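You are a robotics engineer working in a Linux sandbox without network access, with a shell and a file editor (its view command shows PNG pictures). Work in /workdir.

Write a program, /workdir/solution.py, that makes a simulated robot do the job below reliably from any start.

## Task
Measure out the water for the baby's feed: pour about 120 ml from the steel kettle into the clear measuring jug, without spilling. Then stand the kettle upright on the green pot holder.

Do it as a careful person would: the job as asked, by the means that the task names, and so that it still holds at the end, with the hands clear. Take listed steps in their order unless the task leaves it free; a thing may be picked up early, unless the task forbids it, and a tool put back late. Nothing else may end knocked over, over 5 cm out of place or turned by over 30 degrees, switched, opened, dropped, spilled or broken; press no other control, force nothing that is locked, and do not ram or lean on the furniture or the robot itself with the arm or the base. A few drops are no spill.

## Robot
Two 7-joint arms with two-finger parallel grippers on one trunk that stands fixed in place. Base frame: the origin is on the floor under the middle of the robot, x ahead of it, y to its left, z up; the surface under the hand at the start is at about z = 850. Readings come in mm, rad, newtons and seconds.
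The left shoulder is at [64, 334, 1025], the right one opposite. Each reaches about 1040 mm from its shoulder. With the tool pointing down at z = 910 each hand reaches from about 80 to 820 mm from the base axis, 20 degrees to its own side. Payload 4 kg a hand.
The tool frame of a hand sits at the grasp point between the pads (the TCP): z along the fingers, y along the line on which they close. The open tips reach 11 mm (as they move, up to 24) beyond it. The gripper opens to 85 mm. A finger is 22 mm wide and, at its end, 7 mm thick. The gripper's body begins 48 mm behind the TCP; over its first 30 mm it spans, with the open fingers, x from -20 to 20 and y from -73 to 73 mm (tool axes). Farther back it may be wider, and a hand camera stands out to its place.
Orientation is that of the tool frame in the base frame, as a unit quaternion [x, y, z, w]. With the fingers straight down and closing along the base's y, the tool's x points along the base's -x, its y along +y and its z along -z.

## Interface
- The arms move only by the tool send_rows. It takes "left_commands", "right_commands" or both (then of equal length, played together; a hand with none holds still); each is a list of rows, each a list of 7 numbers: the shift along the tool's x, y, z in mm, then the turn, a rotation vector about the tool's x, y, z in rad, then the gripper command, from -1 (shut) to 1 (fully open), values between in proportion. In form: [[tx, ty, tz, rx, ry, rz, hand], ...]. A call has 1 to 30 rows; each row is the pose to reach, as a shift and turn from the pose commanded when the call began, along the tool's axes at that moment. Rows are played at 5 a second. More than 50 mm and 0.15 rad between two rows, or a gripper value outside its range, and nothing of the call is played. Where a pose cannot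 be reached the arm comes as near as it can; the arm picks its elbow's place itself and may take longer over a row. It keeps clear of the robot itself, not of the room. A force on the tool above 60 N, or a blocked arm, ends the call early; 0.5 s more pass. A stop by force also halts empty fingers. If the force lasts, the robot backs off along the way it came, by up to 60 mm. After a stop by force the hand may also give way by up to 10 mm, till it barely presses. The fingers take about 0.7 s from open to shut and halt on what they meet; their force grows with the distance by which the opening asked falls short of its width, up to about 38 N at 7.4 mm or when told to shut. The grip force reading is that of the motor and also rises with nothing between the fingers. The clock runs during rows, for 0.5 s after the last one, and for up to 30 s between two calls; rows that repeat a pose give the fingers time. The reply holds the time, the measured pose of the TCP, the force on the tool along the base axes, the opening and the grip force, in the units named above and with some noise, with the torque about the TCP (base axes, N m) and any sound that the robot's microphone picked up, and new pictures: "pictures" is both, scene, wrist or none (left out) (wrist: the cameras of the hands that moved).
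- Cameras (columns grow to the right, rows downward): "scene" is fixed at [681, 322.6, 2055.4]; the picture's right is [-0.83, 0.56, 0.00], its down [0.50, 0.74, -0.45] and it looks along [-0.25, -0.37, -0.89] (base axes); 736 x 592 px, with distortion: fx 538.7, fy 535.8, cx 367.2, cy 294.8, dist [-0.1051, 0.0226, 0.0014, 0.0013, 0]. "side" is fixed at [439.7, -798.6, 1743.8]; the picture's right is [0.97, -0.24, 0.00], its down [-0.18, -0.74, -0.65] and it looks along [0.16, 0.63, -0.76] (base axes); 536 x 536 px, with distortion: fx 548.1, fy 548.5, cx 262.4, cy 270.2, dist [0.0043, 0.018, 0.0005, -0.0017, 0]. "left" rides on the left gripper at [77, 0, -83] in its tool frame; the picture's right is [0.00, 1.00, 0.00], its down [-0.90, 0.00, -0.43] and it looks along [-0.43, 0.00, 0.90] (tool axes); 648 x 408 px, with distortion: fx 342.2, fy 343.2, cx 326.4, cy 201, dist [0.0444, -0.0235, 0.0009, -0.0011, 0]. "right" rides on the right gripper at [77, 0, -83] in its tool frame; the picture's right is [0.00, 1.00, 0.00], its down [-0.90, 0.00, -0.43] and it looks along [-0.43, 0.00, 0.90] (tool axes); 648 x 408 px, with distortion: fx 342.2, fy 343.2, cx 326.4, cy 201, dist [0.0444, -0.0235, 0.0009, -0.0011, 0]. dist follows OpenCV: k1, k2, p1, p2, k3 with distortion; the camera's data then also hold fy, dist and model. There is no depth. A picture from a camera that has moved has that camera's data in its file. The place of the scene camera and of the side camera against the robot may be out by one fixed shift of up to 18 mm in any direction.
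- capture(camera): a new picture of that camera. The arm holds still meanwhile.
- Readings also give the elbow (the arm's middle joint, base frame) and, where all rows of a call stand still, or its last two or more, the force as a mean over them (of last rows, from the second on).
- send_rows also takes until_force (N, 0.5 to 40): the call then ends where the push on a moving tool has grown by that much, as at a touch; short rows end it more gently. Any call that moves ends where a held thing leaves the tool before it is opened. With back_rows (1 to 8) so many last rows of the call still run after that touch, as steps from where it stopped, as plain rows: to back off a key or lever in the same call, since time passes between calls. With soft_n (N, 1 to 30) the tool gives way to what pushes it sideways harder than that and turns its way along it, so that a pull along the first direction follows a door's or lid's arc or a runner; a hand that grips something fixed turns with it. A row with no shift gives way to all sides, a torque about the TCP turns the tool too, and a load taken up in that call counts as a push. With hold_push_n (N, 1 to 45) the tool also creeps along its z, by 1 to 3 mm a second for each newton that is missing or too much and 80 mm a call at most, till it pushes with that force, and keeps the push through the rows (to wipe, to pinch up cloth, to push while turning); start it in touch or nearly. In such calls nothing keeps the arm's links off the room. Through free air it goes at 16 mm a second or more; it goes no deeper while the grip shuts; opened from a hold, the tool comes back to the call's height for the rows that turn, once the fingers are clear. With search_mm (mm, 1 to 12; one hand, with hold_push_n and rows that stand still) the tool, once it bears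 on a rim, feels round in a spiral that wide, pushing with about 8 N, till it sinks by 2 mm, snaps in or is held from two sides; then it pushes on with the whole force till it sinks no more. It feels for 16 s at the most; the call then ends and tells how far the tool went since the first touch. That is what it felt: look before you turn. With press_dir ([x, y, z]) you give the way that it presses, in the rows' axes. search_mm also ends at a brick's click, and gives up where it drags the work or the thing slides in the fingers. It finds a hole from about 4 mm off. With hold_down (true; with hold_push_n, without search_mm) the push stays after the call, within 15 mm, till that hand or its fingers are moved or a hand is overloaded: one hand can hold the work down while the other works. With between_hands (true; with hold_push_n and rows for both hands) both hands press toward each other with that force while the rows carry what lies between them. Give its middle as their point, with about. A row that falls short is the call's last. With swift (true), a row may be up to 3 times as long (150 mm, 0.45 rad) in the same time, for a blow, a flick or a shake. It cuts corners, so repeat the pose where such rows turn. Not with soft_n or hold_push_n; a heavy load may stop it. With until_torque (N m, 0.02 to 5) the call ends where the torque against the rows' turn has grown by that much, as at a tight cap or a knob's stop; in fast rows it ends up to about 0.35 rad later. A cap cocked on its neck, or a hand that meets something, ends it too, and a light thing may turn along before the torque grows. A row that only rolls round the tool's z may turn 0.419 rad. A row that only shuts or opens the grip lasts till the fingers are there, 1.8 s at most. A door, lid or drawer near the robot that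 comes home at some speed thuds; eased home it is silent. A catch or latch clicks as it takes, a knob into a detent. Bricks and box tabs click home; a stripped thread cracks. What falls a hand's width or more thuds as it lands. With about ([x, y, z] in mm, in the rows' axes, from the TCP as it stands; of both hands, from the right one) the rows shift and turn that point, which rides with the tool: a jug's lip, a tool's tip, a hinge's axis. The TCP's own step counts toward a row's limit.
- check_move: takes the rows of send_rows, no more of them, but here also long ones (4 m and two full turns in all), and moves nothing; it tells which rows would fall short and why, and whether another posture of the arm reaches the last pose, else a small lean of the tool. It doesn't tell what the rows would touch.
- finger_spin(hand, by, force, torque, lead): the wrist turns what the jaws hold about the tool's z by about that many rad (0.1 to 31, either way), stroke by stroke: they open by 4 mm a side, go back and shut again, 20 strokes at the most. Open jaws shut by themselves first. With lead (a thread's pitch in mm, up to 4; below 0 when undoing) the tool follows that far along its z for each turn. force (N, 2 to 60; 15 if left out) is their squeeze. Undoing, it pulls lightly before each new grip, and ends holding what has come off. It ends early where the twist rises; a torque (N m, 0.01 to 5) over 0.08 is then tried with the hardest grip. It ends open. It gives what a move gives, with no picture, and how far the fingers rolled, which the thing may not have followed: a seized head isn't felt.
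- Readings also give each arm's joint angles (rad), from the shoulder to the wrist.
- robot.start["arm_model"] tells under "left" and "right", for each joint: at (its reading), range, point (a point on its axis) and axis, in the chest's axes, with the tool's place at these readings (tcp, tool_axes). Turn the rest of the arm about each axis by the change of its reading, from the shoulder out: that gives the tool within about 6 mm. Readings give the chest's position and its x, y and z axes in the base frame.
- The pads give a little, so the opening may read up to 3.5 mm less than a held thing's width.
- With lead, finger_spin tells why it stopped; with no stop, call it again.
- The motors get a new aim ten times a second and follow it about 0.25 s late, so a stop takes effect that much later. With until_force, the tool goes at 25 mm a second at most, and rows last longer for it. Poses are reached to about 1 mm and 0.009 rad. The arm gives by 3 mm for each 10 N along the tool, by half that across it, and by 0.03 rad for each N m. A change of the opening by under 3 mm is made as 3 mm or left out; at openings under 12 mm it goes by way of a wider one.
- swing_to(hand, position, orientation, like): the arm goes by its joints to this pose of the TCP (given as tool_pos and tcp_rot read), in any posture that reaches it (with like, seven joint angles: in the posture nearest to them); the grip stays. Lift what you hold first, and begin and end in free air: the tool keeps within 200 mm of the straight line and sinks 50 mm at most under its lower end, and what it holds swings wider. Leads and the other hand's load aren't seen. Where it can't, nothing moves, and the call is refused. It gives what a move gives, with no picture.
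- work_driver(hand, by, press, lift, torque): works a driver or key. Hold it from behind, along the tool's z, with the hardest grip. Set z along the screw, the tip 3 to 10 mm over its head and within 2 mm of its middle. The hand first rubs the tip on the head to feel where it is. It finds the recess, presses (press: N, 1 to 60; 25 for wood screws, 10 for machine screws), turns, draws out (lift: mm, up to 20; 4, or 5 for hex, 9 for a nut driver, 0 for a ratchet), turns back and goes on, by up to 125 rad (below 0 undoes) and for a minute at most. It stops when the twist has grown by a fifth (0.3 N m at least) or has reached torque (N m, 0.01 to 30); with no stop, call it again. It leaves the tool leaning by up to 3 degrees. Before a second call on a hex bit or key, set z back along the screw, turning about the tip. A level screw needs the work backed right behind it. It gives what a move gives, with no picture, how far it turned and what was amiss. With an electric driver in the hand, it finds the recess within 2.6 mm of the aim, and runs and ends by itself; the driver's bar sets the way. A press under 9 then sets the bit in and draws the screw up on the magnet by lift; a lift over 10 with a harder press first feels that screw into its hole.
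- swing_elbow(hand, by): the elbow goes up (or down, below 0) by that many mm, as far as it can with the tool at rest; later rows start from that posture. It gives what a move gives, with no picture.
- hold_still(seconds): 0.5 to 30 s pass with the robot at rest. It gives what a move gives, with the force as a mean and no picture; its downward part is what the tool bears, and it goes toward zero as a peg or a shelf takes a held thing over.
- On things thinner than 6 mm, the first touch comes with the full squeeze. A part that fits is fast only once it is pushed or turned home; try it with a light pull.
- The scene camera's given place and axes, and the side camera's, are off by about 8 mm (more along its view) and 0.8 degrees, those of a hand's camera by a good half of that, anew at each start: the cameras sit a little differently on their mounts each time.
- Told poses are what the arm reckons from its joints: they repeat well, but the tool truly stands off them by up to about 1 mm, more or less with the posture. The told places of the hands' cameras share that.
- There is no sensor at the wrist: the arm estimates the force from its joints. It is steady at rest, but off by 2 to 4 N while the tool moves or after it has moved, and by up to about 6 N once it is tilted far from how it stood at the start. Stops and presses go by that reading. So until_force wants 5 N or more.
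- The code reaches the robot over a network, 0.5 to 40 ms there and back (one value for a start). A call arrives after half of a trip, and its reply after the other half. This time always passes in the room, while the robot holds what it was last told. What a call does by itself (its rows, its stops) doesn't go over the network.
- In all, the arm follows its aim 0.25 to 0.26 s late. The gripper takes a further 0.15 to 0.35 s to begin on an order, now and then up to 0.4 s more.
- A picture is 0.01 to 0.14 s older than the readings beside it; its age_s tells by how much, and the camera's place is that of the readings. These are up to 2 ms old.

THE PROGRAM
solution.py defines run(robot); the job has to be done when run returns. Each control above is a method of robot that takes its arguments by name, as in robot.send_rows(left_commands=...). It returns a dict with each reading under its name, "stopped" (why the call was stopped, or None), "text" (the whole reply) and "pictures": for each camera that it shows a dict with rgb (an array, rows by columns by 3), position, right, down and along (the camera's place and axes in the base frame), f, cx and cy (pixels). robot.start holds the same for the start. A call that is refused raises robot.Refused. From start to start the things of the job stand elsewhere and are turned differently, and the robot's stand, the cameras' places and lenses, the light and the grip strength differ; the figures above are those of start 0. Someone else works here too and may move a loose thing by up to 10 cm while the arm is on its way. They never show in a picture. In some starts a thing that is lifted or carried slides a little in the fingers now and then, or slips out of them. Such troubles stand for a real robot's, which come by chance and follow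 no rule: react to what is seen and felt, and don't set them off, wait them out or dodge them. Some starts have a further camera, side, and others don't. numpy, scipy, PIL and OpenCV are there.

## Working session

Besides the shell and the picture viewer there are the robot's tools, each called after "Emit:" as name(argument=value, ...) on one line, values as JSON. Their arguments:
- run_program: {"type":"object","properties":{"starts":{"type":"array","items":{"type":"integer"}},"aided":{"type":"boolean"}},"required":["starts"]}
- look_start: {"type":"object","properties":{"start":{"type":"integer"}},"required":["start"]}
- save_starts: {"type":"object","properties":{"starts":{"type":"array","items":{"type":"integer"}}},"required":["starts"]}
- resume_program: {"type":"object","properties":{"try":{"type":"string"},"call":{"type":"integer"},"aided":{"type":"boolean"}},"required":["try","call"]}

Start 0 reads:
clock: 0.0
left_tool_pos: [371.8, 55.6, 1206.3]
left_tcp_rot: [-0.001, 1.0, -0.001, 0.0]
left_wrist_force: [0.0, 0.0, 0.0]
left_moment: [0.0, 0.0, 0.0]
left_finger_gap: 85.2
left_grip_force: 0.0
left_joint angles: [0.787, 0.269, 0.108, 1.028, -0.031, 1.847, 2.449]
left_elbow: [142.9, 254.1, 1430.0]
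right_tool_pos: [360.1, -286.5, 1205.8]
right_tcp_rot: [0.001, 1.0, 0.0, 0.0]
right_wrist_force: [0.0, 0.0, 0.0]
right_moment: [0.0, 0.0, 0.0]
right_finger_gap: 85.2
right_grip_force: 0.0
right_joint angles: [2.007, -0.449, 1.166, 1.381, 0.436, 1.915, 2.417]
right_elbow: [142.9, -485.9, 1407.0]
chest position: [-0.1, 0.1, 1024.8]
chest axes: [[1.0, 0.0, 0.0], [0.0, 1.0, 0.0], [0.0, 0.0, 1.0]]
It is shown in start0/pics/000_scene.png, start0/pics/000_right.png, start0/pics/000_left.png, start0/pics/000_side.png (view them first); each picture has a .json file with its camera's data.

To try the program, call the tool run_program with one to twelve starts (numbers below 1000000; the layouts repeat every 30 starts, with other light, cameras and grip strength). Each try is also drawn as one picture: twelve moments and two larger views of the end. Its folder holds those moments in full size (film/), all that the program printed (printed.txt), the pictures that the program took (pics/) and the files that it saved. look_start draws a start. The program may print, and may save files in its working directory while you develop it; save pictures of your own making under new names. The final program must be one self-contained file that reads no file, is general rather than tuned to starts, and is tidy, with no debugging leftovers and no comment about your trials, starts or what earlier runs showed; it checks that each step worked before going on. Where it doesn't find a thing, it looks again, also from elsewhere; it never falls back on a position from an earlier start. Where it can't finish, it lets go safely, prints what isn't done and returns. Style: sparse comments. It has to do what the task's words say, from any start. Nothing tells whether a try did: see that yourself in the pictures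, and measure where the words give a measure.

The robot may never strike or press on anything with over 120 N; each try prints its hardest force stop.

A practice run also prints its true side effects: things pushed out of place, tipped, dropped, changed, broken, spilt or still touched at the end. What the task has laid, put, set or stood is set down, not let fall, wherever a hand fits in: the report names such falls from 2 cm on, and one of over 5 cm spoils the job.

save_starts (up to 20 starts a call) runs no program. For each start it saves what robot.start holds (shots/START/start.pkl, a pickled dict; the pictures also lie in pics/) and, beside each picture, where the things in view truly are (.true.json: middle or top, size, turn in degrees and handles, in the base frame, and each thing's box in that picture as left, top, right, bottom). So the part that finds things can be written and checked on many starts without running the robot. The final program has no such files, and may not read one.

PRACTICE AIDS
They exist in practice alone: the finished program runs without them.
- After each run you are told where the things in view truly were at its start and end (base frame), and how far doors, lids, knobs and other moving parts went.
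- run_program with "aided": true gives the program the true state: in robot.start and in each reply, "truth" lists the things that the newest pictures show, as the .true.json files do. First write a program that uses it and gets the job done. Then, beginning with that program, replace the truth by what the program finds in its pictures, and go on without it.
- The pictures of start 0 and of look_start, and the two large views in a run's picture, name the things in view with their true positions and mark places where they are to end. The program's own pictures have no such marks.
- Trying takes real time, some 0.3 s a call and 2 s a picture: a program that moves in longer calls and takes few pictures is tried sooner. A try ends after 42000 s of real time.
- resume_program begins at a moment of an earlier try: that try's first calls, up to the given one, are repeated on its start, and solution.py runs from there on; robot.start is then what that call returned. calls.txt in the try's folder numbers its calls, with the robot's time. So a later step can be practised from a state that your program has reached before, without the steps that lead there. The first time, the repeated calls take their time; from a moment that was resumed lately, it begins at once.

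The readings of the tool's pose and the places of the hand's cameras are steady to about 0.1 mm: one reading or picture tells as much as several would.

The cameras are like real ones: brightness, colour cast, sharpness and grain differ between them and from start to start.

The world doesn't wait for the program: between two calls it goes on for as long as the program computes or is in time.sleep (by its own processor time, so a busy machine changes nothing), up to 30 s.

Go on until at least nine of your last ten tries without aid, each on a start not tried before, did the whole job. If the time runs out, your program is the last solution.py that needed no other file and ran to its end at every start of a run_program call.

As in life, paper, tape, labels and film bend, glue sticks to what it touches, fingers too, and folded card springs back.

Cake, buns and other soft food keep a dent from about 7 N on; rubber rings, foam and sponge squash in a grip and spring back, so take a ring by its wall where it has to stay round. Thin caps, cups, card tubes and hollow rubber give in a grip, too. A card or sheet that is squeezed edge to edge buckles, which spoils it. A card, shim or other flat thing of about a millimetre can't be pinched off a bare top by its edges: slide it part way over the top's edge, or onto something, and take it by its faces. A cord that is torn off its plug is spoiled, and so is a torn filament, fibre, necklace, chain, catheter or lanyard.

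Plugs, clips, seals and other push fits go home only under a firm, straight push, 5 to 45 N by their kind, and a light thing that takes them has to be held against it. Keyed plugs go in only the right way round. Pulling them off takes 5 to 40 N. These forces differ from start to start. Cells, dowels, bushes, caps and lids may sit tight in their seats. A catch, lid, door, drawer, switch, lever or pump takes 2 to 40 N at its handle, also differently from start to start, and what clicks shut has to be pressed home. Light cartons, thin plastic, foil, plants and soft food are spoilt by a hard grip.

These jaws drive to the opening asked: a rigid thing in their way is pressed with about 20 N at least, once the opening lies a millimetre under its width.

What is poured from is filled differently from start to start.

```bash
cd /workdir; ls -laR . | head -50; cat start0/pics/*.json; nproc; python3 -V
```

```text
.:
total 16
drwxr-xr-x  4 agent agent 4096 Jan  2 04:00 .
drwxr-xr-x 22 root  root  4096 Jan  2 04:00 ..
drwxr-xr-x  2 agent agent 4096 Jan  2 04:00 pics
drwxr-xr-x  3 agent agent 4096 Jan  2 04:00 start0

./pics:
total 8
drwxr-xr-x 2 agent agent 4096 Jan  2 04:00 .
drwxr-xr-x 4 agent agent 4096 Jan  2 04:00 ..

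./start0:
total 12
drwxr-xr-x 3 agent agent 4096 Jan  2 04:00 .
drwxr-xr-x 4 agent agent 4096 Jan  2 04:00 ..
drwxr-xr-x 2 agent agent 4096 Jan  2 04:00 pics

./start0/pics:
total 1688
drwxr-xr-x 2 agent agent   4096 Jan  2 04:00 .
drwxr-xr-x 3 agent agent   4096 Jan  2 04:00 ..
-rw-r--r-- 1 agent agent    273 Jan  1  1970 000_left.json
-rw-r--r-- 1 agent agent 370337 Jan  1  1970 000_left.png
-rw-r--r-- 1 agent agent    273 Jan  1  1970 000_right.json
-rw-r--r-- 1 agent agent 360186 Jan  1  1970 000_right.png
-rw-r--r-- 1 agent agent    272 Jan  1  1970 000_scene.json
-rw-r--r-- 1 agent agent 586298 Jan  1  1970 000_scene.png
-rw-r--r-- 1 agent agent    274 Jan  1  1970 000_side.json
-rw-r--r-- 1 agent agent 380639 Jan  1  1970 000_side.png
{"position": [293.9, 57.1, 1290.8], "right": [-0.0016, 1.0, -0.0032], "down": [0.9031, 0.0027, 0.4295], "along": [0.4295, -0.0021, -0.9031], "f": 342.2, "cx": 326.4, "cy": 201.0, "fy": 343.2, "dist": [0.0444, -0.0235, 0.0009, -0.0011, 0], "model": "radial", "age_s": 0.037}{"position": [282.9, -287.3, 1288.8], "right": [0.0003, 1.0, -0.001], "down": [0.9029, 0.0002, 0.4299], "along": [0.4299, -0.0011, -0.9029], "f": 342.2, "cx": 326.4, "cy": 201.0, "fy": 343.2, "dist": [0.0444, -0.0235, 0.0009, -0.0011, 0], "model": "radial", "age_s": 0.029}{"position": [681.0, 322.6, 2055.4], "right": [-0.8309, 0.5564, 0.0], "down": [0.4971, 0.7423, -0.4493], "along": [-0.25, -0.3733, -0.8934], "f": 538.7, "cx": 367.2, "cy": 294.8, "fy": 535.8, "dist": [-0.1051, 0.0226, 0.0014, 0.0013, 0], "model": "radial", "age_s": 0.022}{"position": [439.7, -798.6, 1743.8], "right": [0.9701, -0.2428, 0.0], "down": [-0.1846, -0.7374, -0.6497], "along": [0.1578, 0.6303, -0.7602], "f": 548.1, "cx": 262.4, "cy": 270.2, "fy": 548.5, "dist": [0.0043, 0.018, 0.0005, -0.0017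, 0], "model": "radial", "age_s": 0.024}2
Python 3.13.15
```

View /workdir/start0/pics/000_scene.png

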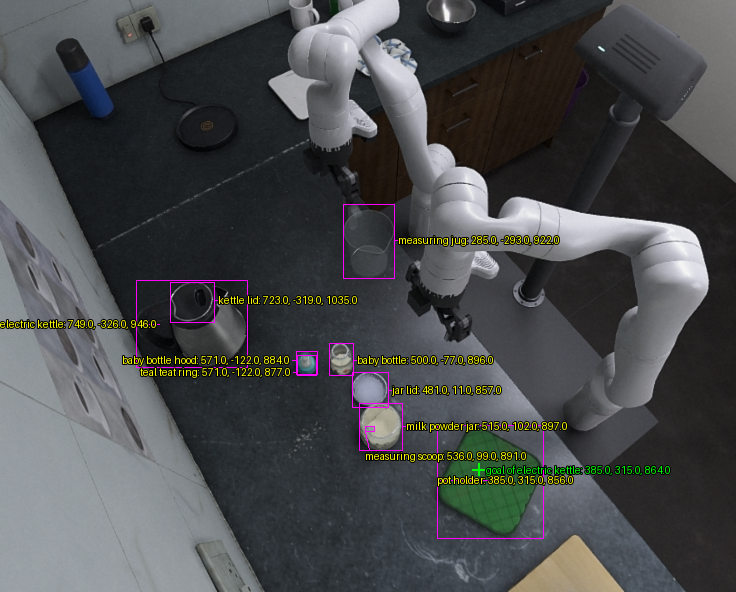

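View /workdir/start0/pics/000_right.png

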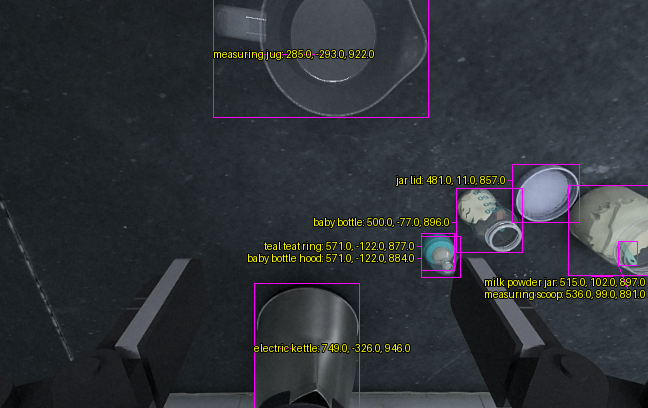

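View /workdir/start0/pics/000_left.png

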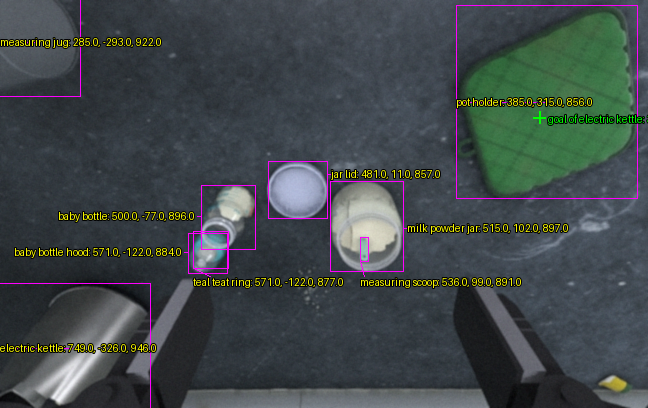

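View /workdir/start0/pics/000_side.png

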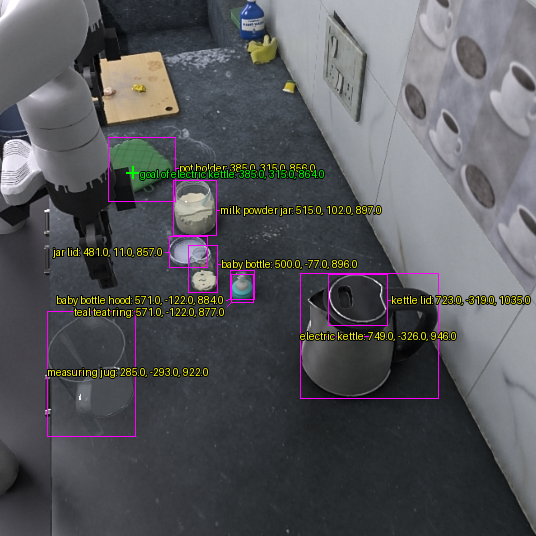

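Emit:
save_starts(starts=[0,1,2,3,4,5,6,7,8,9,10,11,12,13,14,15,16,17,18,19])

```text
shots/0: start.pkl, pics/000_scene.true.json, pics/000_right.true.json, pics/000_left.true.json, pics/000_side.true.json
shots/1: start.pkl, pics/000_scene.true.json, pics/000_right.true.json, pics/000_left.true.json, pics/000_side.true.json
shots/2: start.pkl, pics/000_scene.true.json, pics/000_right.true.json, pics/000_left.true.json, pics/000_side.true.json
shots/3: start.pkl, pics/000_scene.true.json, pics/000_right.true.json, pics/000_left.true.json, pics/000_side.true.json
shots/4: start.pkl, pics/000_scene.true.json, pics/000_right.true.json, pics/000_left.true.json, pics/000_side.true.json
shots/5: start.pkl, pics/000_scene.true.json, pics/000_right.true.json, pics/000_left.true.json, pics/000_side.true.json
shots/6: start.pkl, pics/000_scene.true.json, pics/000_right.true.json, pics/000_left.true.json, pics/000_side.true.json
shots/7: start.pkl, pics/000_scene.true.json, pics/000_right.true.json, pics/000_left.true.json, pics/000_side.true.json
shots/8: start.pkl, pics/000_scene.true.json, pics/000_right.true.json, pics/000_left.true.json, pics/000_side.true.json
shots/9: start.pkl, pics/000_scene.true.json, pics/000_right.true.json, pics/000_left.true.json, pics/000_side.true.json
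shots/10: start.pkl, pics/000_scene.true.json, pics/000_right.true.json, pics/000_left.true.json, pics/000_side.true.json
shots/11: start.pkl, pics/000_scene.true.json, pics/000_right.true.json, pics/000_left.true.json, pics/000_side.true.json
shots/12: start.pkl, pics/000_scene.true.json, pics/000_right.true.json, pics/000_left.true.json, pics/000_side.true.json
shots/13: start.pkl, pics/000_scene.true.json, pics/000_right.true.json, pics/000_left.true.json, pics/000_side.true.json
shots/14: start.pkl, pics/000_scene.true.json, pics/000_right.true.json, pics/000_left.true.json, pics/000_side.true.json
shots/15: start.pkl, pics/000_scene.true.json, pics/000_right.true.json, pics/000_left.true.json, pics/000_side.true.json
shots/16: start.pkl, pics/000_scene.true.json, pics/000_right.true.json, pics/000_left.true.json, pics/000_side.true.json
shots/17: start.pkl, pics/000_scene.true.json, pics/000_right.true.json, pics/000_left.true.json, pics/000_side.true.json
shots/18: start.pkl, pics/000_scene.true.json, pics/000_right.true.json, pics/000_left.true.json, pics/000_side.true.json
shots/19: start.pkl, pics/000_scene.true.json, pics/000_right.true.json, pics/000_left.true.json, pics/000_side.true.json
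```

```bash
cd /workdir; ls -R shots/0; cat shots/0/pics/000_scene.true.json; echo; python3 -c "
import pickle
s=pickle.load(open('shots/0/start.pkl','rb'))
for k,v in s.items():
    if k=='pictures':
        for c,p in v.items(): print(c,{a:(b if a!='rgb' else b.shape) for a,b in p.items()})
    else: print(k,repr(v))
"
```

```text
shots/0:
pics
start.pkl

shots/0/pics:
000_left.json
000_left.png
000_left.true.json
000_right.json
000_right.png
000_right.true.json
000_scene.json
000_scene.png
000_scene.true.json
000_side.json
000_side.png
000_side.true.json
{"time_s": 0.0, "things": [{"name": "electric kettle", "centre": [749.0, -326.0, 946.0], "size": [220.0, 164.0, 193.0], "yaw": -14.0, "tilt": 0, "foot_top_z": [850.0, 1043.0], "handles": [[843.0, -350.0, 955.0]], "box": [136, 280, 247, 367]}, {"name": "measuring jug", "centre": [285.0, -293.0, 922.0], "size": [173.0, 120.0, 145.0], "yaw": -98.0, "tilt": 0, "foot_top_z": [850.0, 995.0], "handles": [[274.0, -373.0, 930.0]], "box": [343, 204, 394, 278]}, {"name": "pot holder", "centre": [385.0, 315.0, 856.0], "size": [182.0, 201.0, 12.0], "yaw": -155.0, "tilt": 0, "foot_top_z": [850.0, 862.0], "box": [437, 425, 543, 538]}, {"name": "milk powder jar", "centre": [515.0, 102.0, 897.0], "size": [91.0, 91.0, 94.0], "yaw": -90.0, "tilt": 0, "foot_top_z": [850.0, 944.0], "box": [359, 403, 402, 450]}, {"name": "baby bottle", "centre": [500.0, -77.0, 896.0], "size": [53.0, 53.0, 92.0], "yaw": -115.0, "tilt": 0, "foot_top_z": [850.0, 942.0], "box": [329, 343, 353, 375]}, {"name": "measuring scoop", "centre": [536.0, 99.0, 891.0], "size": [79.0, 26.0, 18.0], "yaw": 179.0, "tilt": 62, "foot_top_z": [851.0, 930.0], "handles": [[540.0, 99.0, 916.0]], "box": [365, 426, 374, 431]}, {"name": "jar lid", "centre": [481.0, 11.0, 857.0], "size":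 [82.0, 82.0, 14.0], "yaw": -90.0, "tilt": 180, "foot_top_z": [850.0, 863.0], "box": [352, 372, 388, 407]}, {"name": "kettle lid", "centre": [723.0, -319.0, 1035.0], "moves": "turns", "axis": [0.25, 0.97, 0.0], "pivot": [759.0, -328.0, 1036.0], "now": -0.0, "shut_open": [0.0, 80.0], "box": [170, 282, 214, 322]}, {"name": "baby bottle hood", "centre": [571.0, -122.0, 884.0], "size": [52.0, 50.0, 50.0], "yaw": -70.0, "tilt": 0, "foot_top_z": [859.0, 909.0], "box": [296, 351, 317, 374]}, {"name": "teal teat ring", "centre": [571.0, -122.0, 877.0], "size": [46.0, 46.0, 54.0], "yaw": -70.0, "tilt": 0, "foot_top_z": [850.0, 904.0], "box": [297, 355, 316, 375]}]}
stopped None
text 'clock: 0.0\nleft_tool_pos: [371.8, 55.6, 1206.3]\nleft_tcp_rot: [-0.001, 1.0, -0.001, 0.0]\nleft_wrist_force: [0.0, 0.0, 0.0]\nleft_moment: [0.0, 0.0, 0.0]\nleft_finger_gap: 85.2\nleft_grip_force: 0.0\nleft_joint angles: [0.787, 0.269, 0.108, 1.028, -0.031, 1.847, 2.449]\nleft_elbow: [142.9, 254.1, 1430.0]\nright_tool_pos: [360.1, -286.5, 1205.8]\nright_tcp_rot: [0.001, 1.0, 0.0, 0.0]\nright_wrist_force: [0.0, 0.0, 0.0]\nright_moment: [0.0, 0.0, 0.0]\nright_finger_gap: 85.2\nright_grip_force: 0.0\nright_joint angles: [2.007, -0.449, 1.166, 1.381, 0.436, 1.915, 2.417]\nright_elbow: [142.9, -485.9, 1407.0]\nchest position: [-0.1, 0.1, 1024.8]\nchest axes: [[1.0, 0.0, 0.0], [0.0, 1.0, 0.0], [0.0, 0.0, 1.0]]'
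clock 0.0
left_tool_pos [371.8, 55.6, 1206.3]
left_tcp_rot [-0.001, 1.0, -0.001, 0.0]
left_wrist_force [0.0, 0.0, 0.0]
left_moment [0.0, 0.0, 0.0]
left_finger_gap 85.2
left_grip_force 0.0
left_joint angles [0.787, 0.269, 0.108, 1.028, -0.031, 1.847, 2.449]
left_elbow [142.9, 254.1, 1430.0]
right_tool_pos [360.1, -286.5, 1205.8]
right_tcp_rot [0.001, 1.0, 0.0, 0.0]
right_wrist_force [0.0, 0.0, 0.0]
right_moment [0.0, 0.0, 0.0]
right_finger_gap 85.2
right_grip_force 0.0
right_joint angles [2.007, -0.449, 1.166, 1.381, 0.436, 1.915, 2.417]
right_elbow [142.9, -485.9, 1407.0]
chest position [-0.1, 0.1, 1024.8]
chest axes [[1.0, 0.0, 0.0], [0.0, 1.0, 0.0], [0.0, 0.0, 1.0]]
scene {'position': array([ 681. ,  322.6, 2055.4]), 'right': array([-0.8309,  0.5564,  0.    ]), 'down': array([ 0.4971,  0.7423, -0.4493]), 'along': array([-0.25  , -0.3733, -0.8934]), 'f': 538.7, 'cx': 367.2, 'cy': 294.8, 'fy': 535.8, 'dist': array([-0.1051,  0.0226,  0.0014,  0.0013,  0.    ]), 'model': 'radial', 'age_s': 0.022, 'rgb': (592, 736, 3)}
right {'position': array([ 282.9, -287.3, 1288.8]), 'right': array([ 3.e-04,  1.e+00, -1.e-03]), 'down': array([9.029e-01, 2.000e-04, 4.299e-01]), 'along': array([ 0.4299, -0.0011, -0.9029]), 'f': 342.2, 'cx': 326.4, 'cy': 201.0, 'fy': 343.2, 'dist': array([ 0.0444, -0.0235,  0.0009, -0.0011,  0.    ]), 'model': 'radial', 'age_s': 0.029, 'rgb': (408, 648, 3)}
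left {'position': array([ 293.9,   57.1, 1290.8]), 'right': array([-0.0016,  1.    , -0.0032]), 'down': array([0.9031, 0.0027, 0.4295]), 'along': array([ 0.4295, -0.0021, -0.9031]), 'f': 342.2, 'cx': 326.4, 'cy': 201.0, 'fy': 343.2, 'dist': array([ 0.0444, -0.0235,  0.0009, -0.0011,  0.    ]), 'model': 'radial', 'age_s': 0.037, 'rgb': (408, 648, 3)}
side {'position': array([ 439.7, -798.6, 1743.8]), 'right': array([ 0.9701, -0.2428,  0.    ]), 'down': array([-0.1846, -0.7374, -0.6497]), 'along': array([ 0.1578,  0.6303, -0.7602]), 'f': 548.1, 'cx': 262.4, 'cy': 270.2, 'fy': 548.5, 'dist': array([ 0.0043,  0.018 ,  0.0005, -0.0017,  0.    ]), 'model': 'radial', 'age_s': 0.024, 'rgb': (536, 536, 3)}
arm_model {'left': {'at': [0.78697, 0.26861, 0.10821, 1.02765, -0.03176, 1.84586, 2.44922], 'range': [[-3.05433, 3.05433], [-2.19911, 2.19911], [-3.05433, 3.05433], [0.03491, 2.53073], [-3.05433, 3.05433], [-2.04204, 2.04204], [-3.05433, 3.05433]], 'point': [[60.0, 330.0, -128.4], [63.8, 333.8, 0.0], [107.7, 298.8, 202.8], [143.1, 254.3, 405.5], [293.7, 121.6, 462.1], [372.1, 56.5, 491.0], [371.9, 56.0, 323.5]], 'axis': [[0.0, 0.0, -1.0], [0.7082, 0.706, 0.0], [0.1873, -0.1879, 0.9642], [0.6306, 0.7756, 0.0286], [0.7416, -0.613, 0.2725], [0.6375, 0.7704, -0.002], [-0.0006, -0.0021, -1.0]], 'slides': [False, False, False, False, False, False, False], 'tcp': [371.8, 55.7, 181.5], 'tool_axes': [[-1.0, -0.0011, 0.0006], [-0.0011, 1.0, -0.0021], [-0.0006, -0.0021, -1.0]]}, 'right': {'at': [2.00678, -0.44768, 1.16623, 1.38108, 0.43616, 1.91515, 2.41711], 'range': [[-3.05433, 3.05433], [-2.19911, 2.19911], [-3.05433, 3.05433], [0.03491, 2.53073], [-3.05433, 3.05433], [-2.04204, 2.04204], [-3.05433, 3.05433]], 'point': [[60.0, -330.0, -128.4], [64.9, -327.7, 0.0], [109.1, -407.6, 189.6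], [143.1, -486.4, 381.8], [285.6, -352.8, 454.7], [360.3, -286.7, 490.4], [360.1, -286.6, 323.0]], 'axis': [[0.0, 0.0, 1.0], [-0.9065, -0.4222, 0.0], [-0.1828, 0.3924, -0.9014], [-0.7067, 0.585, 0.398], [-0.7057, -0.6231, -0.3373], [-0.662, 0.7495, 0.0003], [0.0004, -0.0001, 1.0]], 'slides': [False, False, False, False, False, False, False], 'tcp': [360.0, -286.5, 180.9], 'tool_axes': [[-1.0, 0.0011, 0.0004], [0.0011, 1.0, 0.0001], [-0.0004, 0.0001, -1.0]]}}
```

```bash
cd /workdir; cat > show.py <<'E'
import json,pickle,glob,sys,numpy as np
def truth(s):
    d={}
    for f in glob.glob(f'shots/{s}/pics/*.true.json'):
        for t in json.load(open(f))['things']: d.setdefault(t['name'],t)
    return d
if __name__=='__main__':
  for s in sorted(int(x.split('/')[1]) for x in glob.glob('shots/*')):
    d=truth(s); st=pickle.load(open(f'shots/{s}/start.pkl','rb'))
    print(s,list(st['pictures']),st['left_tool_pos'],st['right_tool_pos'],st['chest position'],st['pictures']['scene']['position'],st['pictures']['scene']['rgb'].shape,st['pictures']['left']['rgb'].shape,st['pictures']['left']['f'])
    for n in d:
        t=d[n]
        if n in('electric kettle','measuring jug','pot holder'):print('   ',n,t['centre'],t['size'],t['yaw'],t.get('handles'),t['foot_top_z'])
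    print('    others',[(n,d[n]['centre'][:2]) for n in d if n not in('electric kettle','measuring jug','pot holder')])
E
python3 show.py
python3 -c "
from PIL import Image
for k in range(0,20,6):
    im=Image.new('RGB',(1950,1060))
    for i in range(6):
        if k+i<20:
            a=Image.open(f'shots/{k+i}/pics/000_scene.png'); a.thumbnail((650,530)); im.paste(a,((i%3)*650,(i//3)*530))
    im.save(f'pics/sheet{k}.png')
"
```

```text
0 ['scene', 'right', 'left', 'side'] [371.8, 55.6, 1206.3] [360.1, -286.5, 1205.8] [-0.1, 0.1, 1024.8] [ 681.   322.6 2055.4] (592, 736, 3) (408, 648, 3) 342.2
    electric kettle [749.0, -326.0, 946.0] [220.0, 164.0, 193.0] -14.0 [[843.0, -350.0, 955.0]] [850.0, 1043.0]
    measuring jug [285.0, -293.0, 922.0] [173.0, 120.0, 145.0] -98.0 [[274.0, -373.0, 930.0]] [850.0, 995.0]
    pot holder [385.0, 315.0, 856.0] [182.0, 201.0, 12.0] -155.0 None [850.0, 862.0]
    others [('milk powder jar', [515.0, 102.0]), ('baby bottle', [500.0, -77.0]), ('measuring scoop', [536.0, 99.0]), ('jar lid', [481.0, 11.0]), ('kettle lid', [723.0, -319.0]), ('baby bottle hood', [571.0, -122.0]), ('teal teat ring', [571.0, -122.0])]
1 ['scene', 'right', 'left', 'side'] [326.3, 186.5, 1206.2] [320.3, -564.6, 1206.4] [-0.1, 0.1, 1024.7] [ 688.3 -190.5 2181.9] (592, 736, 3) (408, 648, 3) 342.2
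    electric kettle [869.0, -300.0, 946.0] [220.0, 164.0, 193.0] -102.0 [[850.0, -394.0, 955.0]] [850.0, 1043.0]
    measuring jug [566.0, -147.0, 922.0] [173.0, 120.0, 145.0] -150.0 [[496.0, -187.0, 930.0]] [850.0, 995.0]
    pot holder [613.0, 480.0, 856.0] [182.0, 201.0, 12.0] 128.0 None [850.0, 862.0]
    others [('kitchen scale tare button', [345.0, -684.0]), ('kitchen scale', [400.0, -770.0])]
2 ['scene', 'right', 'left', 'side'] [311.6, 211.7, 1206.1] [340.1, -540.1, 1205.6] [-0.0, 0.0, 1024.7] [ 479.2   42.1 2115.2] (592, 736, 3) (408, 648, 3) 342.2
    electric kettle [741.0, -301.0, 946.0] [220.0, 164.0, 193.0] 67.0 [[778.0, -212.0, 955.0]] [850.0, 1043.0]
    measuring jug [618.0, 99.0, 922.0] [173.0, 120.0, 145.0] -106.0 [[596.0, 21.0, 930.0]] [850.0, 995.0]
    pot holder [595.0, 408.0, 856.0] [182.0, 201.0, 12.0] 66.0 None [850.0, 862.0]
    others [('kitchen scale tare button', [345.0, -684.0]), ('kitchen scale', [400.0, -770.0])]
3 ['scene', 'right', 'left', 'side'] [326.5, 187.4, 1206.2] [319.9, -564.2, 1206.0] [0.0, 0.0, 1024.8] [ 476.1  -89.9 2135.3] (592, 736, 3) (408, 648, 3) 342.2
    electric kettle [825.0, -344.0, 946.0] [220.0, 164.0, 193.0] -157.0 [[736.0, -381.0, 955.0]] [850.0, 1043.0]
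    measuring jug [593.0, 8.0, 922.0] [173.0, 120.0, 145.0] 73.0 [[617.0, 85.0, 930.0]] [850.0, 995.0]
    pot holder [641.0, 393.0, 856.0] [182.0, 201.0, 12.0] -96.0 None [850.0, 862.0]
    others [('kitchen scale tare button', [345.0, -734.0]), ('kitchen scale', [400.0, -820.0])]
4 ['scene', 'right', 'left', 'side'] [343.8, 153.3, 1206.3] [333.9, -547.1, 1205.9] [-0.1, -0.1, 1024.9] [ 444.3   11.6 2079.1] (592, 736, 3) (408, 648, 3) 342.2
    electric kettle [662.0, -254.0, 946.0] [220.0, 164.0, 193.0] 74.0 [[688.0, -161.0, 955.0]] [850.0, 1043.0]
    measuring jug [562.0, 74.0, 922.0] [173.0, 120.0, 145.0] -54.0 [[610.0, 10.0, 930.0]] [850.0, 995.0]
    pot holder [548.0, 320.0, 856.0] [182.0, 201.0, 12.0] -65.0 None [850.0, 862.0]
    others [('kitchen scale tare button', [295.0, -684.0]), ('kitchen scale', [350.0, -770.0])]
5 ['scene', 'right', 'left', 'side'] [330.6, 179.5, 1206.4] [320.2, -563.5, 1206.3] [-0.1, -0.2, 1024.8] [ 710.5   76.3 2107.4] (592, 736, 3) (408, 648, 3) 342.2
    electric kettle [760.0, -263.0, 946.0] [220.0, 164.0, 193.0] 153.0 [[674.0, -219.0, 955.0]] [850.0, 1043.0]
    measuring jug [584.0, -24.0, 922.0] [173.0, 120.0, 145.0] -156.0 [[511.0, -58.0, 930.0]] [850.0, 995.0]
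    pot holder [600.0, 328.0, 856.0] [182.0, 201.0, 12.0] 41.0 None [850.0, 862.0]
    others [('kitchen scale tare button', [345.0, -734.0]), ('kitchen scale', [400.0, -820.0])]
6 ['scene', 'right', 'left', 'side'] [341.9, 156.9, 1244.0] [342.1, -536.5, 1206.0] [-0.1, -0.0, 1024.9] [ 981.1 -220.3 2039.6] (592, 736, 3) (408, 648, 3) 342.2
    electric kettle [854.0, -172.0, 946.0] [220.0, 164.0, 193.0] -23.0 [[942.0, -211.0, 955.0]] [850.0, 1043.0]
    measuring jug [622.0, 94.0, 922.0] [173.0, 120.0, 145.0] 26.0 [[695.0, 129.0, 930.0]] [850.0, 995.0]
    pot holder [567.0, 331.0, 856.0] [182.0, 201.0, 12.0] -3.0 None [850.0, 862.0]
    others [('kitchen scale tare button', [345.0, -684.0]), ('kitchen scale', [400.0, -770.0])]
7 ['scene', 'right', 'left', 'side'] [353.6, 128.8, 1206.0] [334.3, -171.7, 1229.4] [-0.1, -0.2, 1024.6] [ 784.2 -379.2 2087.4] (592, 736, 3) (408, 648, 3) 342.2
    electric kettle [991.0, -351.0, 946.0] [220.0, 164.0, 193.0] -143.0 [[913.0, -409.0, 955.0]] [850.0, 1043.0]
    measuring jug [591.0, -192.0, 922.0] [173.0, 120.0, 145.0] -106.0 [[568.0, -269.0, 930.0]] [850.0, 995.0]
    pot holder [586.0, 401.0, 856.0] [182.0, 201.0, 12.0] 159.0 None [850.0, 862.0]
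    others []
8 ['scene', 'right', 'left', 'side'] [330.1, 180.8, 1206.6] [324.2, -559.4, 1205.9] [-0.0, 0.1, 1024.8] [ 764.2  247.1 2105.5] (592, 736, 3) (408, 648, 3) 342.2
    electric kettle [899.0, -300.0, 946.0] [220.0, 164.0, 193.0] -85.0 [[907.0, -396.0, 955.0]] [850.0, 1043.0]
    measuring jug [619.0, 19.0, 922.0] [173.0, 120.0, 145.0] -103.0 [[601.0, -60.0, 930.0]] [850.0, 995.0]
    pot holder [654.0, 350.0, 856.0] [182.0, 201.0, 12.0] -130.0 None [850.0, 862.0]
    others [('kitchen scale tare button', [395.0, -684.0]), ('kitchen scale', [450.0, -770.0]), ('tea towel', [169.0, -792.0])]
9 ['scene', 'right', 'left', 'side'] [346.9, 143.3, 1205.9] [325.9, -557.4, 1206.3] [-0.0, 0.0, 1024.8] [ 480.6  261.3 2039.1] (592, 736, 3) (408, 648, 3) 342.2
    electric kettle [709.0, -273.0, 946.0] [220.0, 164.0, 193.0] -162.0 [[618.0, -303.0, 955.0]] [850.0, 1043.0]
    measuring jug [579.0, 26.0, 922.0] [173.0, 120.0, 145.0] 159.0 [[504.0, 55.0, 930.0]] [850.0, 995.0]
    pot holder [633.0, 342.0, 856.0] [182.0, 201.0, 12.0] -99.0 None [850.0, 862.0]
    others [('kitchen scale tare button', [345.0, -784.0]), ('kettle switch', [634.0, -298.0])]
10 ['scene', 'right', 'left', 'side'] [324.7, 190.7, 1206.2] [332.8, -548.9, 1206.0] [0.2, -0.0, 1024.9] [ 743.2 -216.4 2018.7] (592, 736, 3) (408, 648, 3) 342.2
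    electric kettle [662.0, -176.0, 946.0] [220.0, 164.0, 193.0] -86.0 [[669.0, -272.0, 955.0]] [850.0, 1043.0]
    measuring jug [673.0, 41.0, 922.0] [173.0, 120.0, 145.0] -92.0 [[671.0, -39.0, 930.0]] [850.0, 995.0]
    pot holder [661.0, 278.0, 856.0] [182.0, 201.0, 12.0] -100.0 None [850.0, 862.0]
    others [('kitchen scale tare button', [395.0, -734.0])]
11 ['scene', 'right', 'left', 'side'] [331.0, 178.2, 1241.8] [351.1, -525.5, 1206.0] [-0.0, -0.1, 1024.9] [ 596.   150.8 2117.4] (592, 736, 3) (408, 648, 3) 342.2
    electric kettle [807.0, -175.0, 946.0] [220.0, 164.0, 193.0] 63.0 [[850.0, -89.0, 955.0]] [850.0, 1043.0]
    measuring jug [610.0, 93.0, 922.0] [173.0, 120.0, 145.0] -25.0 [[683.0, 59.0, 930.0]] [850.0, 995.0]
    pot holder [589.0, 412.0, 856.0] [182.0, 201.0, 12.0] 167.0 None [850.0, 862.0]
    others [('kitchen scale tare button', [345.0, -684.0]), ('kitchen scale', [400.0, -770.0])]
12 ['scene', 'right', 'left', 'side'] [359.9, 110.0, 1206.0] [376.3, -264.1, 1206.2] [-0.2, -0.1, 1024.6] [ 359.4   63.1 2115.2] (592, 736, 3) (408, 648, 3) 342.2
    electric kettle [821.0, -345.0, 946.0] [220.0, 164.0, 193.0] -19.0 [[913.0, -377.0, 955.0]] [850.0, 1043.0]
    measuring jug [404.0, -248.0, 922.0] [173.0, 120.0, 145.0] -120.0 [[364.0, -318.0, 930.0]] [850.0, 995.0]
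    pot holder [443.0, 354.0, 856.0] [182.0, 201.0, 12.0] 14.0 None [850.0, 862.0]
    others [('milk powder jar', [615.0, 102.0]), ('measuring scoop', [636.0, 99.0]), ('jar lid', [581.0, 11.0]), ('baby bottle', [600.0, -77.0])]
13 ['scene', 'right', 'left', 'side'] [365.5, 86.5, 1206.4] [297.3, -586.8, 1239.8] [-0.1, 0.1, 1024.7] [ 214.3 -205.6 2063.9] (592, 736, 3) (408, 648, 3) 342.2
    electric kettle [713.0, -290.0, 946.0] [220.0, 164.0, 193.0] -130.0 [[651.0, -364.0, 955.0]] [850.0, 1043.0]
    measuring jug [313.0, -147.0, 922.0] [173.0, 120.0, 145.0] -87.0 [[317.0, -227.0, 930.0]] [850.0, 995.0]
    pot holder [405.0, 319.0, 856.0] [182.0, 201.0, 12.0] -177.0 None [850.0, 862.0]
    others [('milk powder jar', [565.0, 152.0]), ('baby bottle', [550.0, -27.0]), ('jar lid', [532.0, 61.0]), ('measuring scoop', [586.0, 149.0]), ('baby bottle hood', [621.0, -72.0])]
14 ['scene', 'right', 'left', 'side'] [359.8, 109.5, 1206.0] [288.4, -595.6, 1235.1] [-0.0, -0.1, 1024.7] [ 352.1   41.2 2106.2] (592, 736, 3) (408, 648, 3) 342.2
    electric kettle [691.0, -432.0, 946.0] [220.0, 164.0, 193.0] -52.0 [[751.0, -508.0, 955.0]] [850.0, 1043.0]
    measuring jug [365.0, -20.0, 922.0] [173.0, 120.0, 145.0] -100.0 [[351.0, -100.0, 930.0]] [850.0, 995.0]
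    pot holder [334.0, 287.0, 856.0] [182.0, 201.0, 12.0] 176.0 None [850.0, 862.0]
    others [('milk powder jar', [565.0, 152.0]), ('baby bottle', [550.0, -27.0]), ('jar lid', [532.0, 61.0]), ('measuring scoop', [586.0, 149.0])]
15 ['scene', 'right', 'left', 'side'] [375.7, -4.8, 1241.6] [163.6, -657.6, 1244.9] [-0.1, 0.0, 1024.8] [ 278.6 -517.  2157.3] (592, 736, 3) (408, 648, 3) 342.2
    electric kettle [521.0, -959.0, 946.0] [220.0, 164.0, 193.0] -173.0 [[425.0, -970.0, 955.0]] [850.0, 1043.0]
    measuring jug [483.0, -331.0, 922.0] [173.0, 120.0, 145.0] 151.0 [[413.0, -292.0, 930.0]] [850.0, 995.0]
    pot holder [804.0, -219.0, 856.0] [182.0, 201.0, 12.0] 56.0 None [850.0, 862.0]
    others []
16 ['scene', 'right', 'left', 'side'] [375.3, -28.1, 1206.1] [313.2, -336.8, 1245.6] [0.2, -0.0, 1025.0] [ 889.2 -341.2 2102.9] (592, 736, 3) (408, 648, 3) 342.2
    electric kettle [446.0, -923.0, 946.0] [220.0, 164.0, 193.0] -121.0 [[397.0, -1005.0, 955.0]] [850.0, 1043.0]
    measuring jug [414.0, -405.0, 922.0] [173.0, 120.0, 145.0] -162.0 [[338.0, -431.0, 930.0]] [850.0, 995.0]
    pot holder [787.0, -175.0, 856.0] [182.0, 201.0, 12.0] -91.0 None [850.0, 862.0]
    others []
17 ['scene', 'right', 'left', 'side'] [320.8, 195.9, 1206.2] [330.5, -551.3, 1206.3] [-0.1, -0.0, 1024.7] [ 756.6  -30.4 2194.3] (592, 736, 3) (408, 648, 3) 342.2
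    electric kettle [926.0, -268.0, 946.0] [220.0, 164.0, 193.0] -118.0 [[881.0, -353.0, 955.0]] [850.0, 1043.0]
    measuring jug [614.0, -18.0, 922.0] [173.0, 120.0, 145.0] 4.0 [[694.0, -13.0, 930.0]] [850.0, 995.0]
    pot holder [804.0, 441.0, 856.0] [182.0, 201.0, 12.0] -140.0 None [850.0, 862.0]
    others [('kitchen scale tare button', [395.0, -734.0])]
18 ['scene', 'right', 'left', 'side'] [351.7, 134.4, 1206.1] [322.4, -561.6, 1206.1] [-0.0, 0.1, 1024.7] [ 281.9 -208.1 2062.9] (592, 736, 3) (408, 648, 3) 342.2
    electric kettle [727.0, -284.0, 946.0] [220.0, 164.0, 193.0] -122.0 [[675.0, -365.0, 955.0]] [850.0, 1043.0]
    measuring jug [679.0, -31.0, 922.0] [173.0, 120.0, 145.0] -117.0 [[643.0, -103.0, 930.0]] [850.0, 995.0]
    pot holder [647.0, 366.0, 856.0] [182.0, 201.0, 12.0] -42.0 None [850.0, 862.0]
    others [('kitchen scale tare button', [395.0, -684.0]), ('kitchen scale', [450.0, -770.0]), ('tea towel', [169.0, -792.0])]
19 ['scene', 'right', 'left', 'side'] [372.9, -48.2, 1206.0] [174.5, -656.3, 1243.2] [-0.1, -0.0, 1024.8] [ 524.6 -456.2 2095.3] (592, 736, 3) (408, 648, 3) 342.2
    electric kettle [604.0, -830.0, 946.0] [220.0, 164.0, 193.0] 52.0 [[664.0, -754.0, 955.0]] [850.0, 1043.0]
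    measuring jug [347.0, -522.0, 922.0] [173.0, 120.0, 145.0] -137.0 [[288.0, -576.0, 930.0]] [850.0, 995.0]
    pot holder [756.0, -106.0, 856.0] [182.0, 201.0, 12.0] -178.0 None [850.0, 862.0]
    others []
```

View /workdir/pics/sheet0.png

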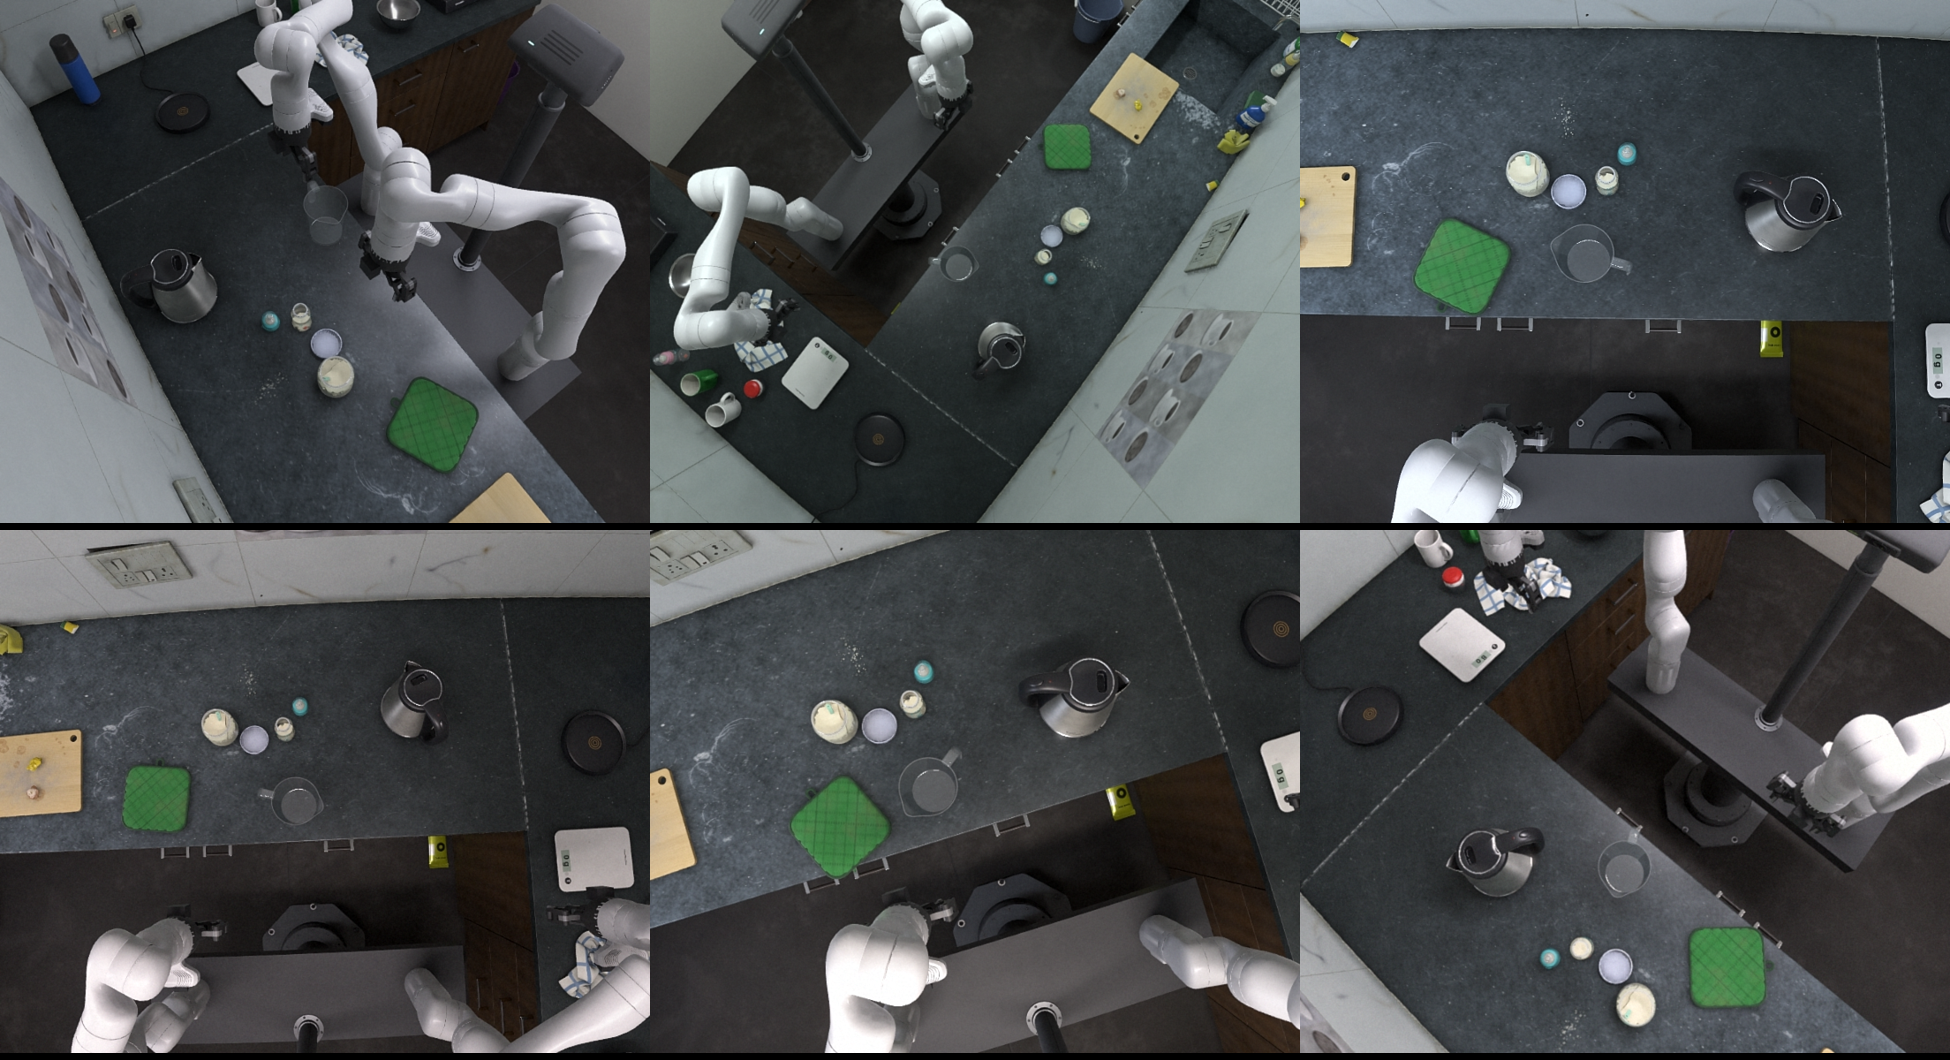

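Emit:
save_starts(starts=[20,21,22,23,24,25,26,27,28,29])

```text
shots/20: start.pkl, pics/000_scene.true.json, pics/000_right.true.json, pics/000_left.true.json, pics/000_side.true.json
shots/21: start.pkl, pics/000_scene.true.json, pics/000_right.true.json, pics/000_left.true.json, pics/000_side.true.json
shots/22: start.pkl, pics/000_scene.true.json, pics/000_right.true.json, pics/000_left.true.json, pics/000_side.true.json
shots/23: start.pkl, pics/000_scene.true.json, pics/000_right.true.json, pics/000_left.true.json, pics/000_side.true.json
shots/24: start.pkl, pics/000_scene.true.json, pics/000_right.true.json, pics/000_left.true.json, pics/000_side.true.json
shots/25: start.pkl, pics/000_scene.true.json, pics/000_right.true.json, pics/000_left.true.json, pics/000_side.true.json
shots/26: start.pkl, pics/000_scene.true.json, pics/000_right.true.json, pics/000_left.true.json, pics/000_side.true.json
shots/27: start.pkl, pics/000_scene.true.json, pics/000_right.true.json, pics/000_left.true.json, pics/000_side.true.json
shots/28: start.pkl, pics/000_scene.true.json, pics/000_right.true.json, pics/000_left.true.json, pics/000_side.true.json
shots/29: start.pkl, pics/000_scene.true.json, pics/000_right.true.json, pics/000_left.true.json, pics/000_side.true.json
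```

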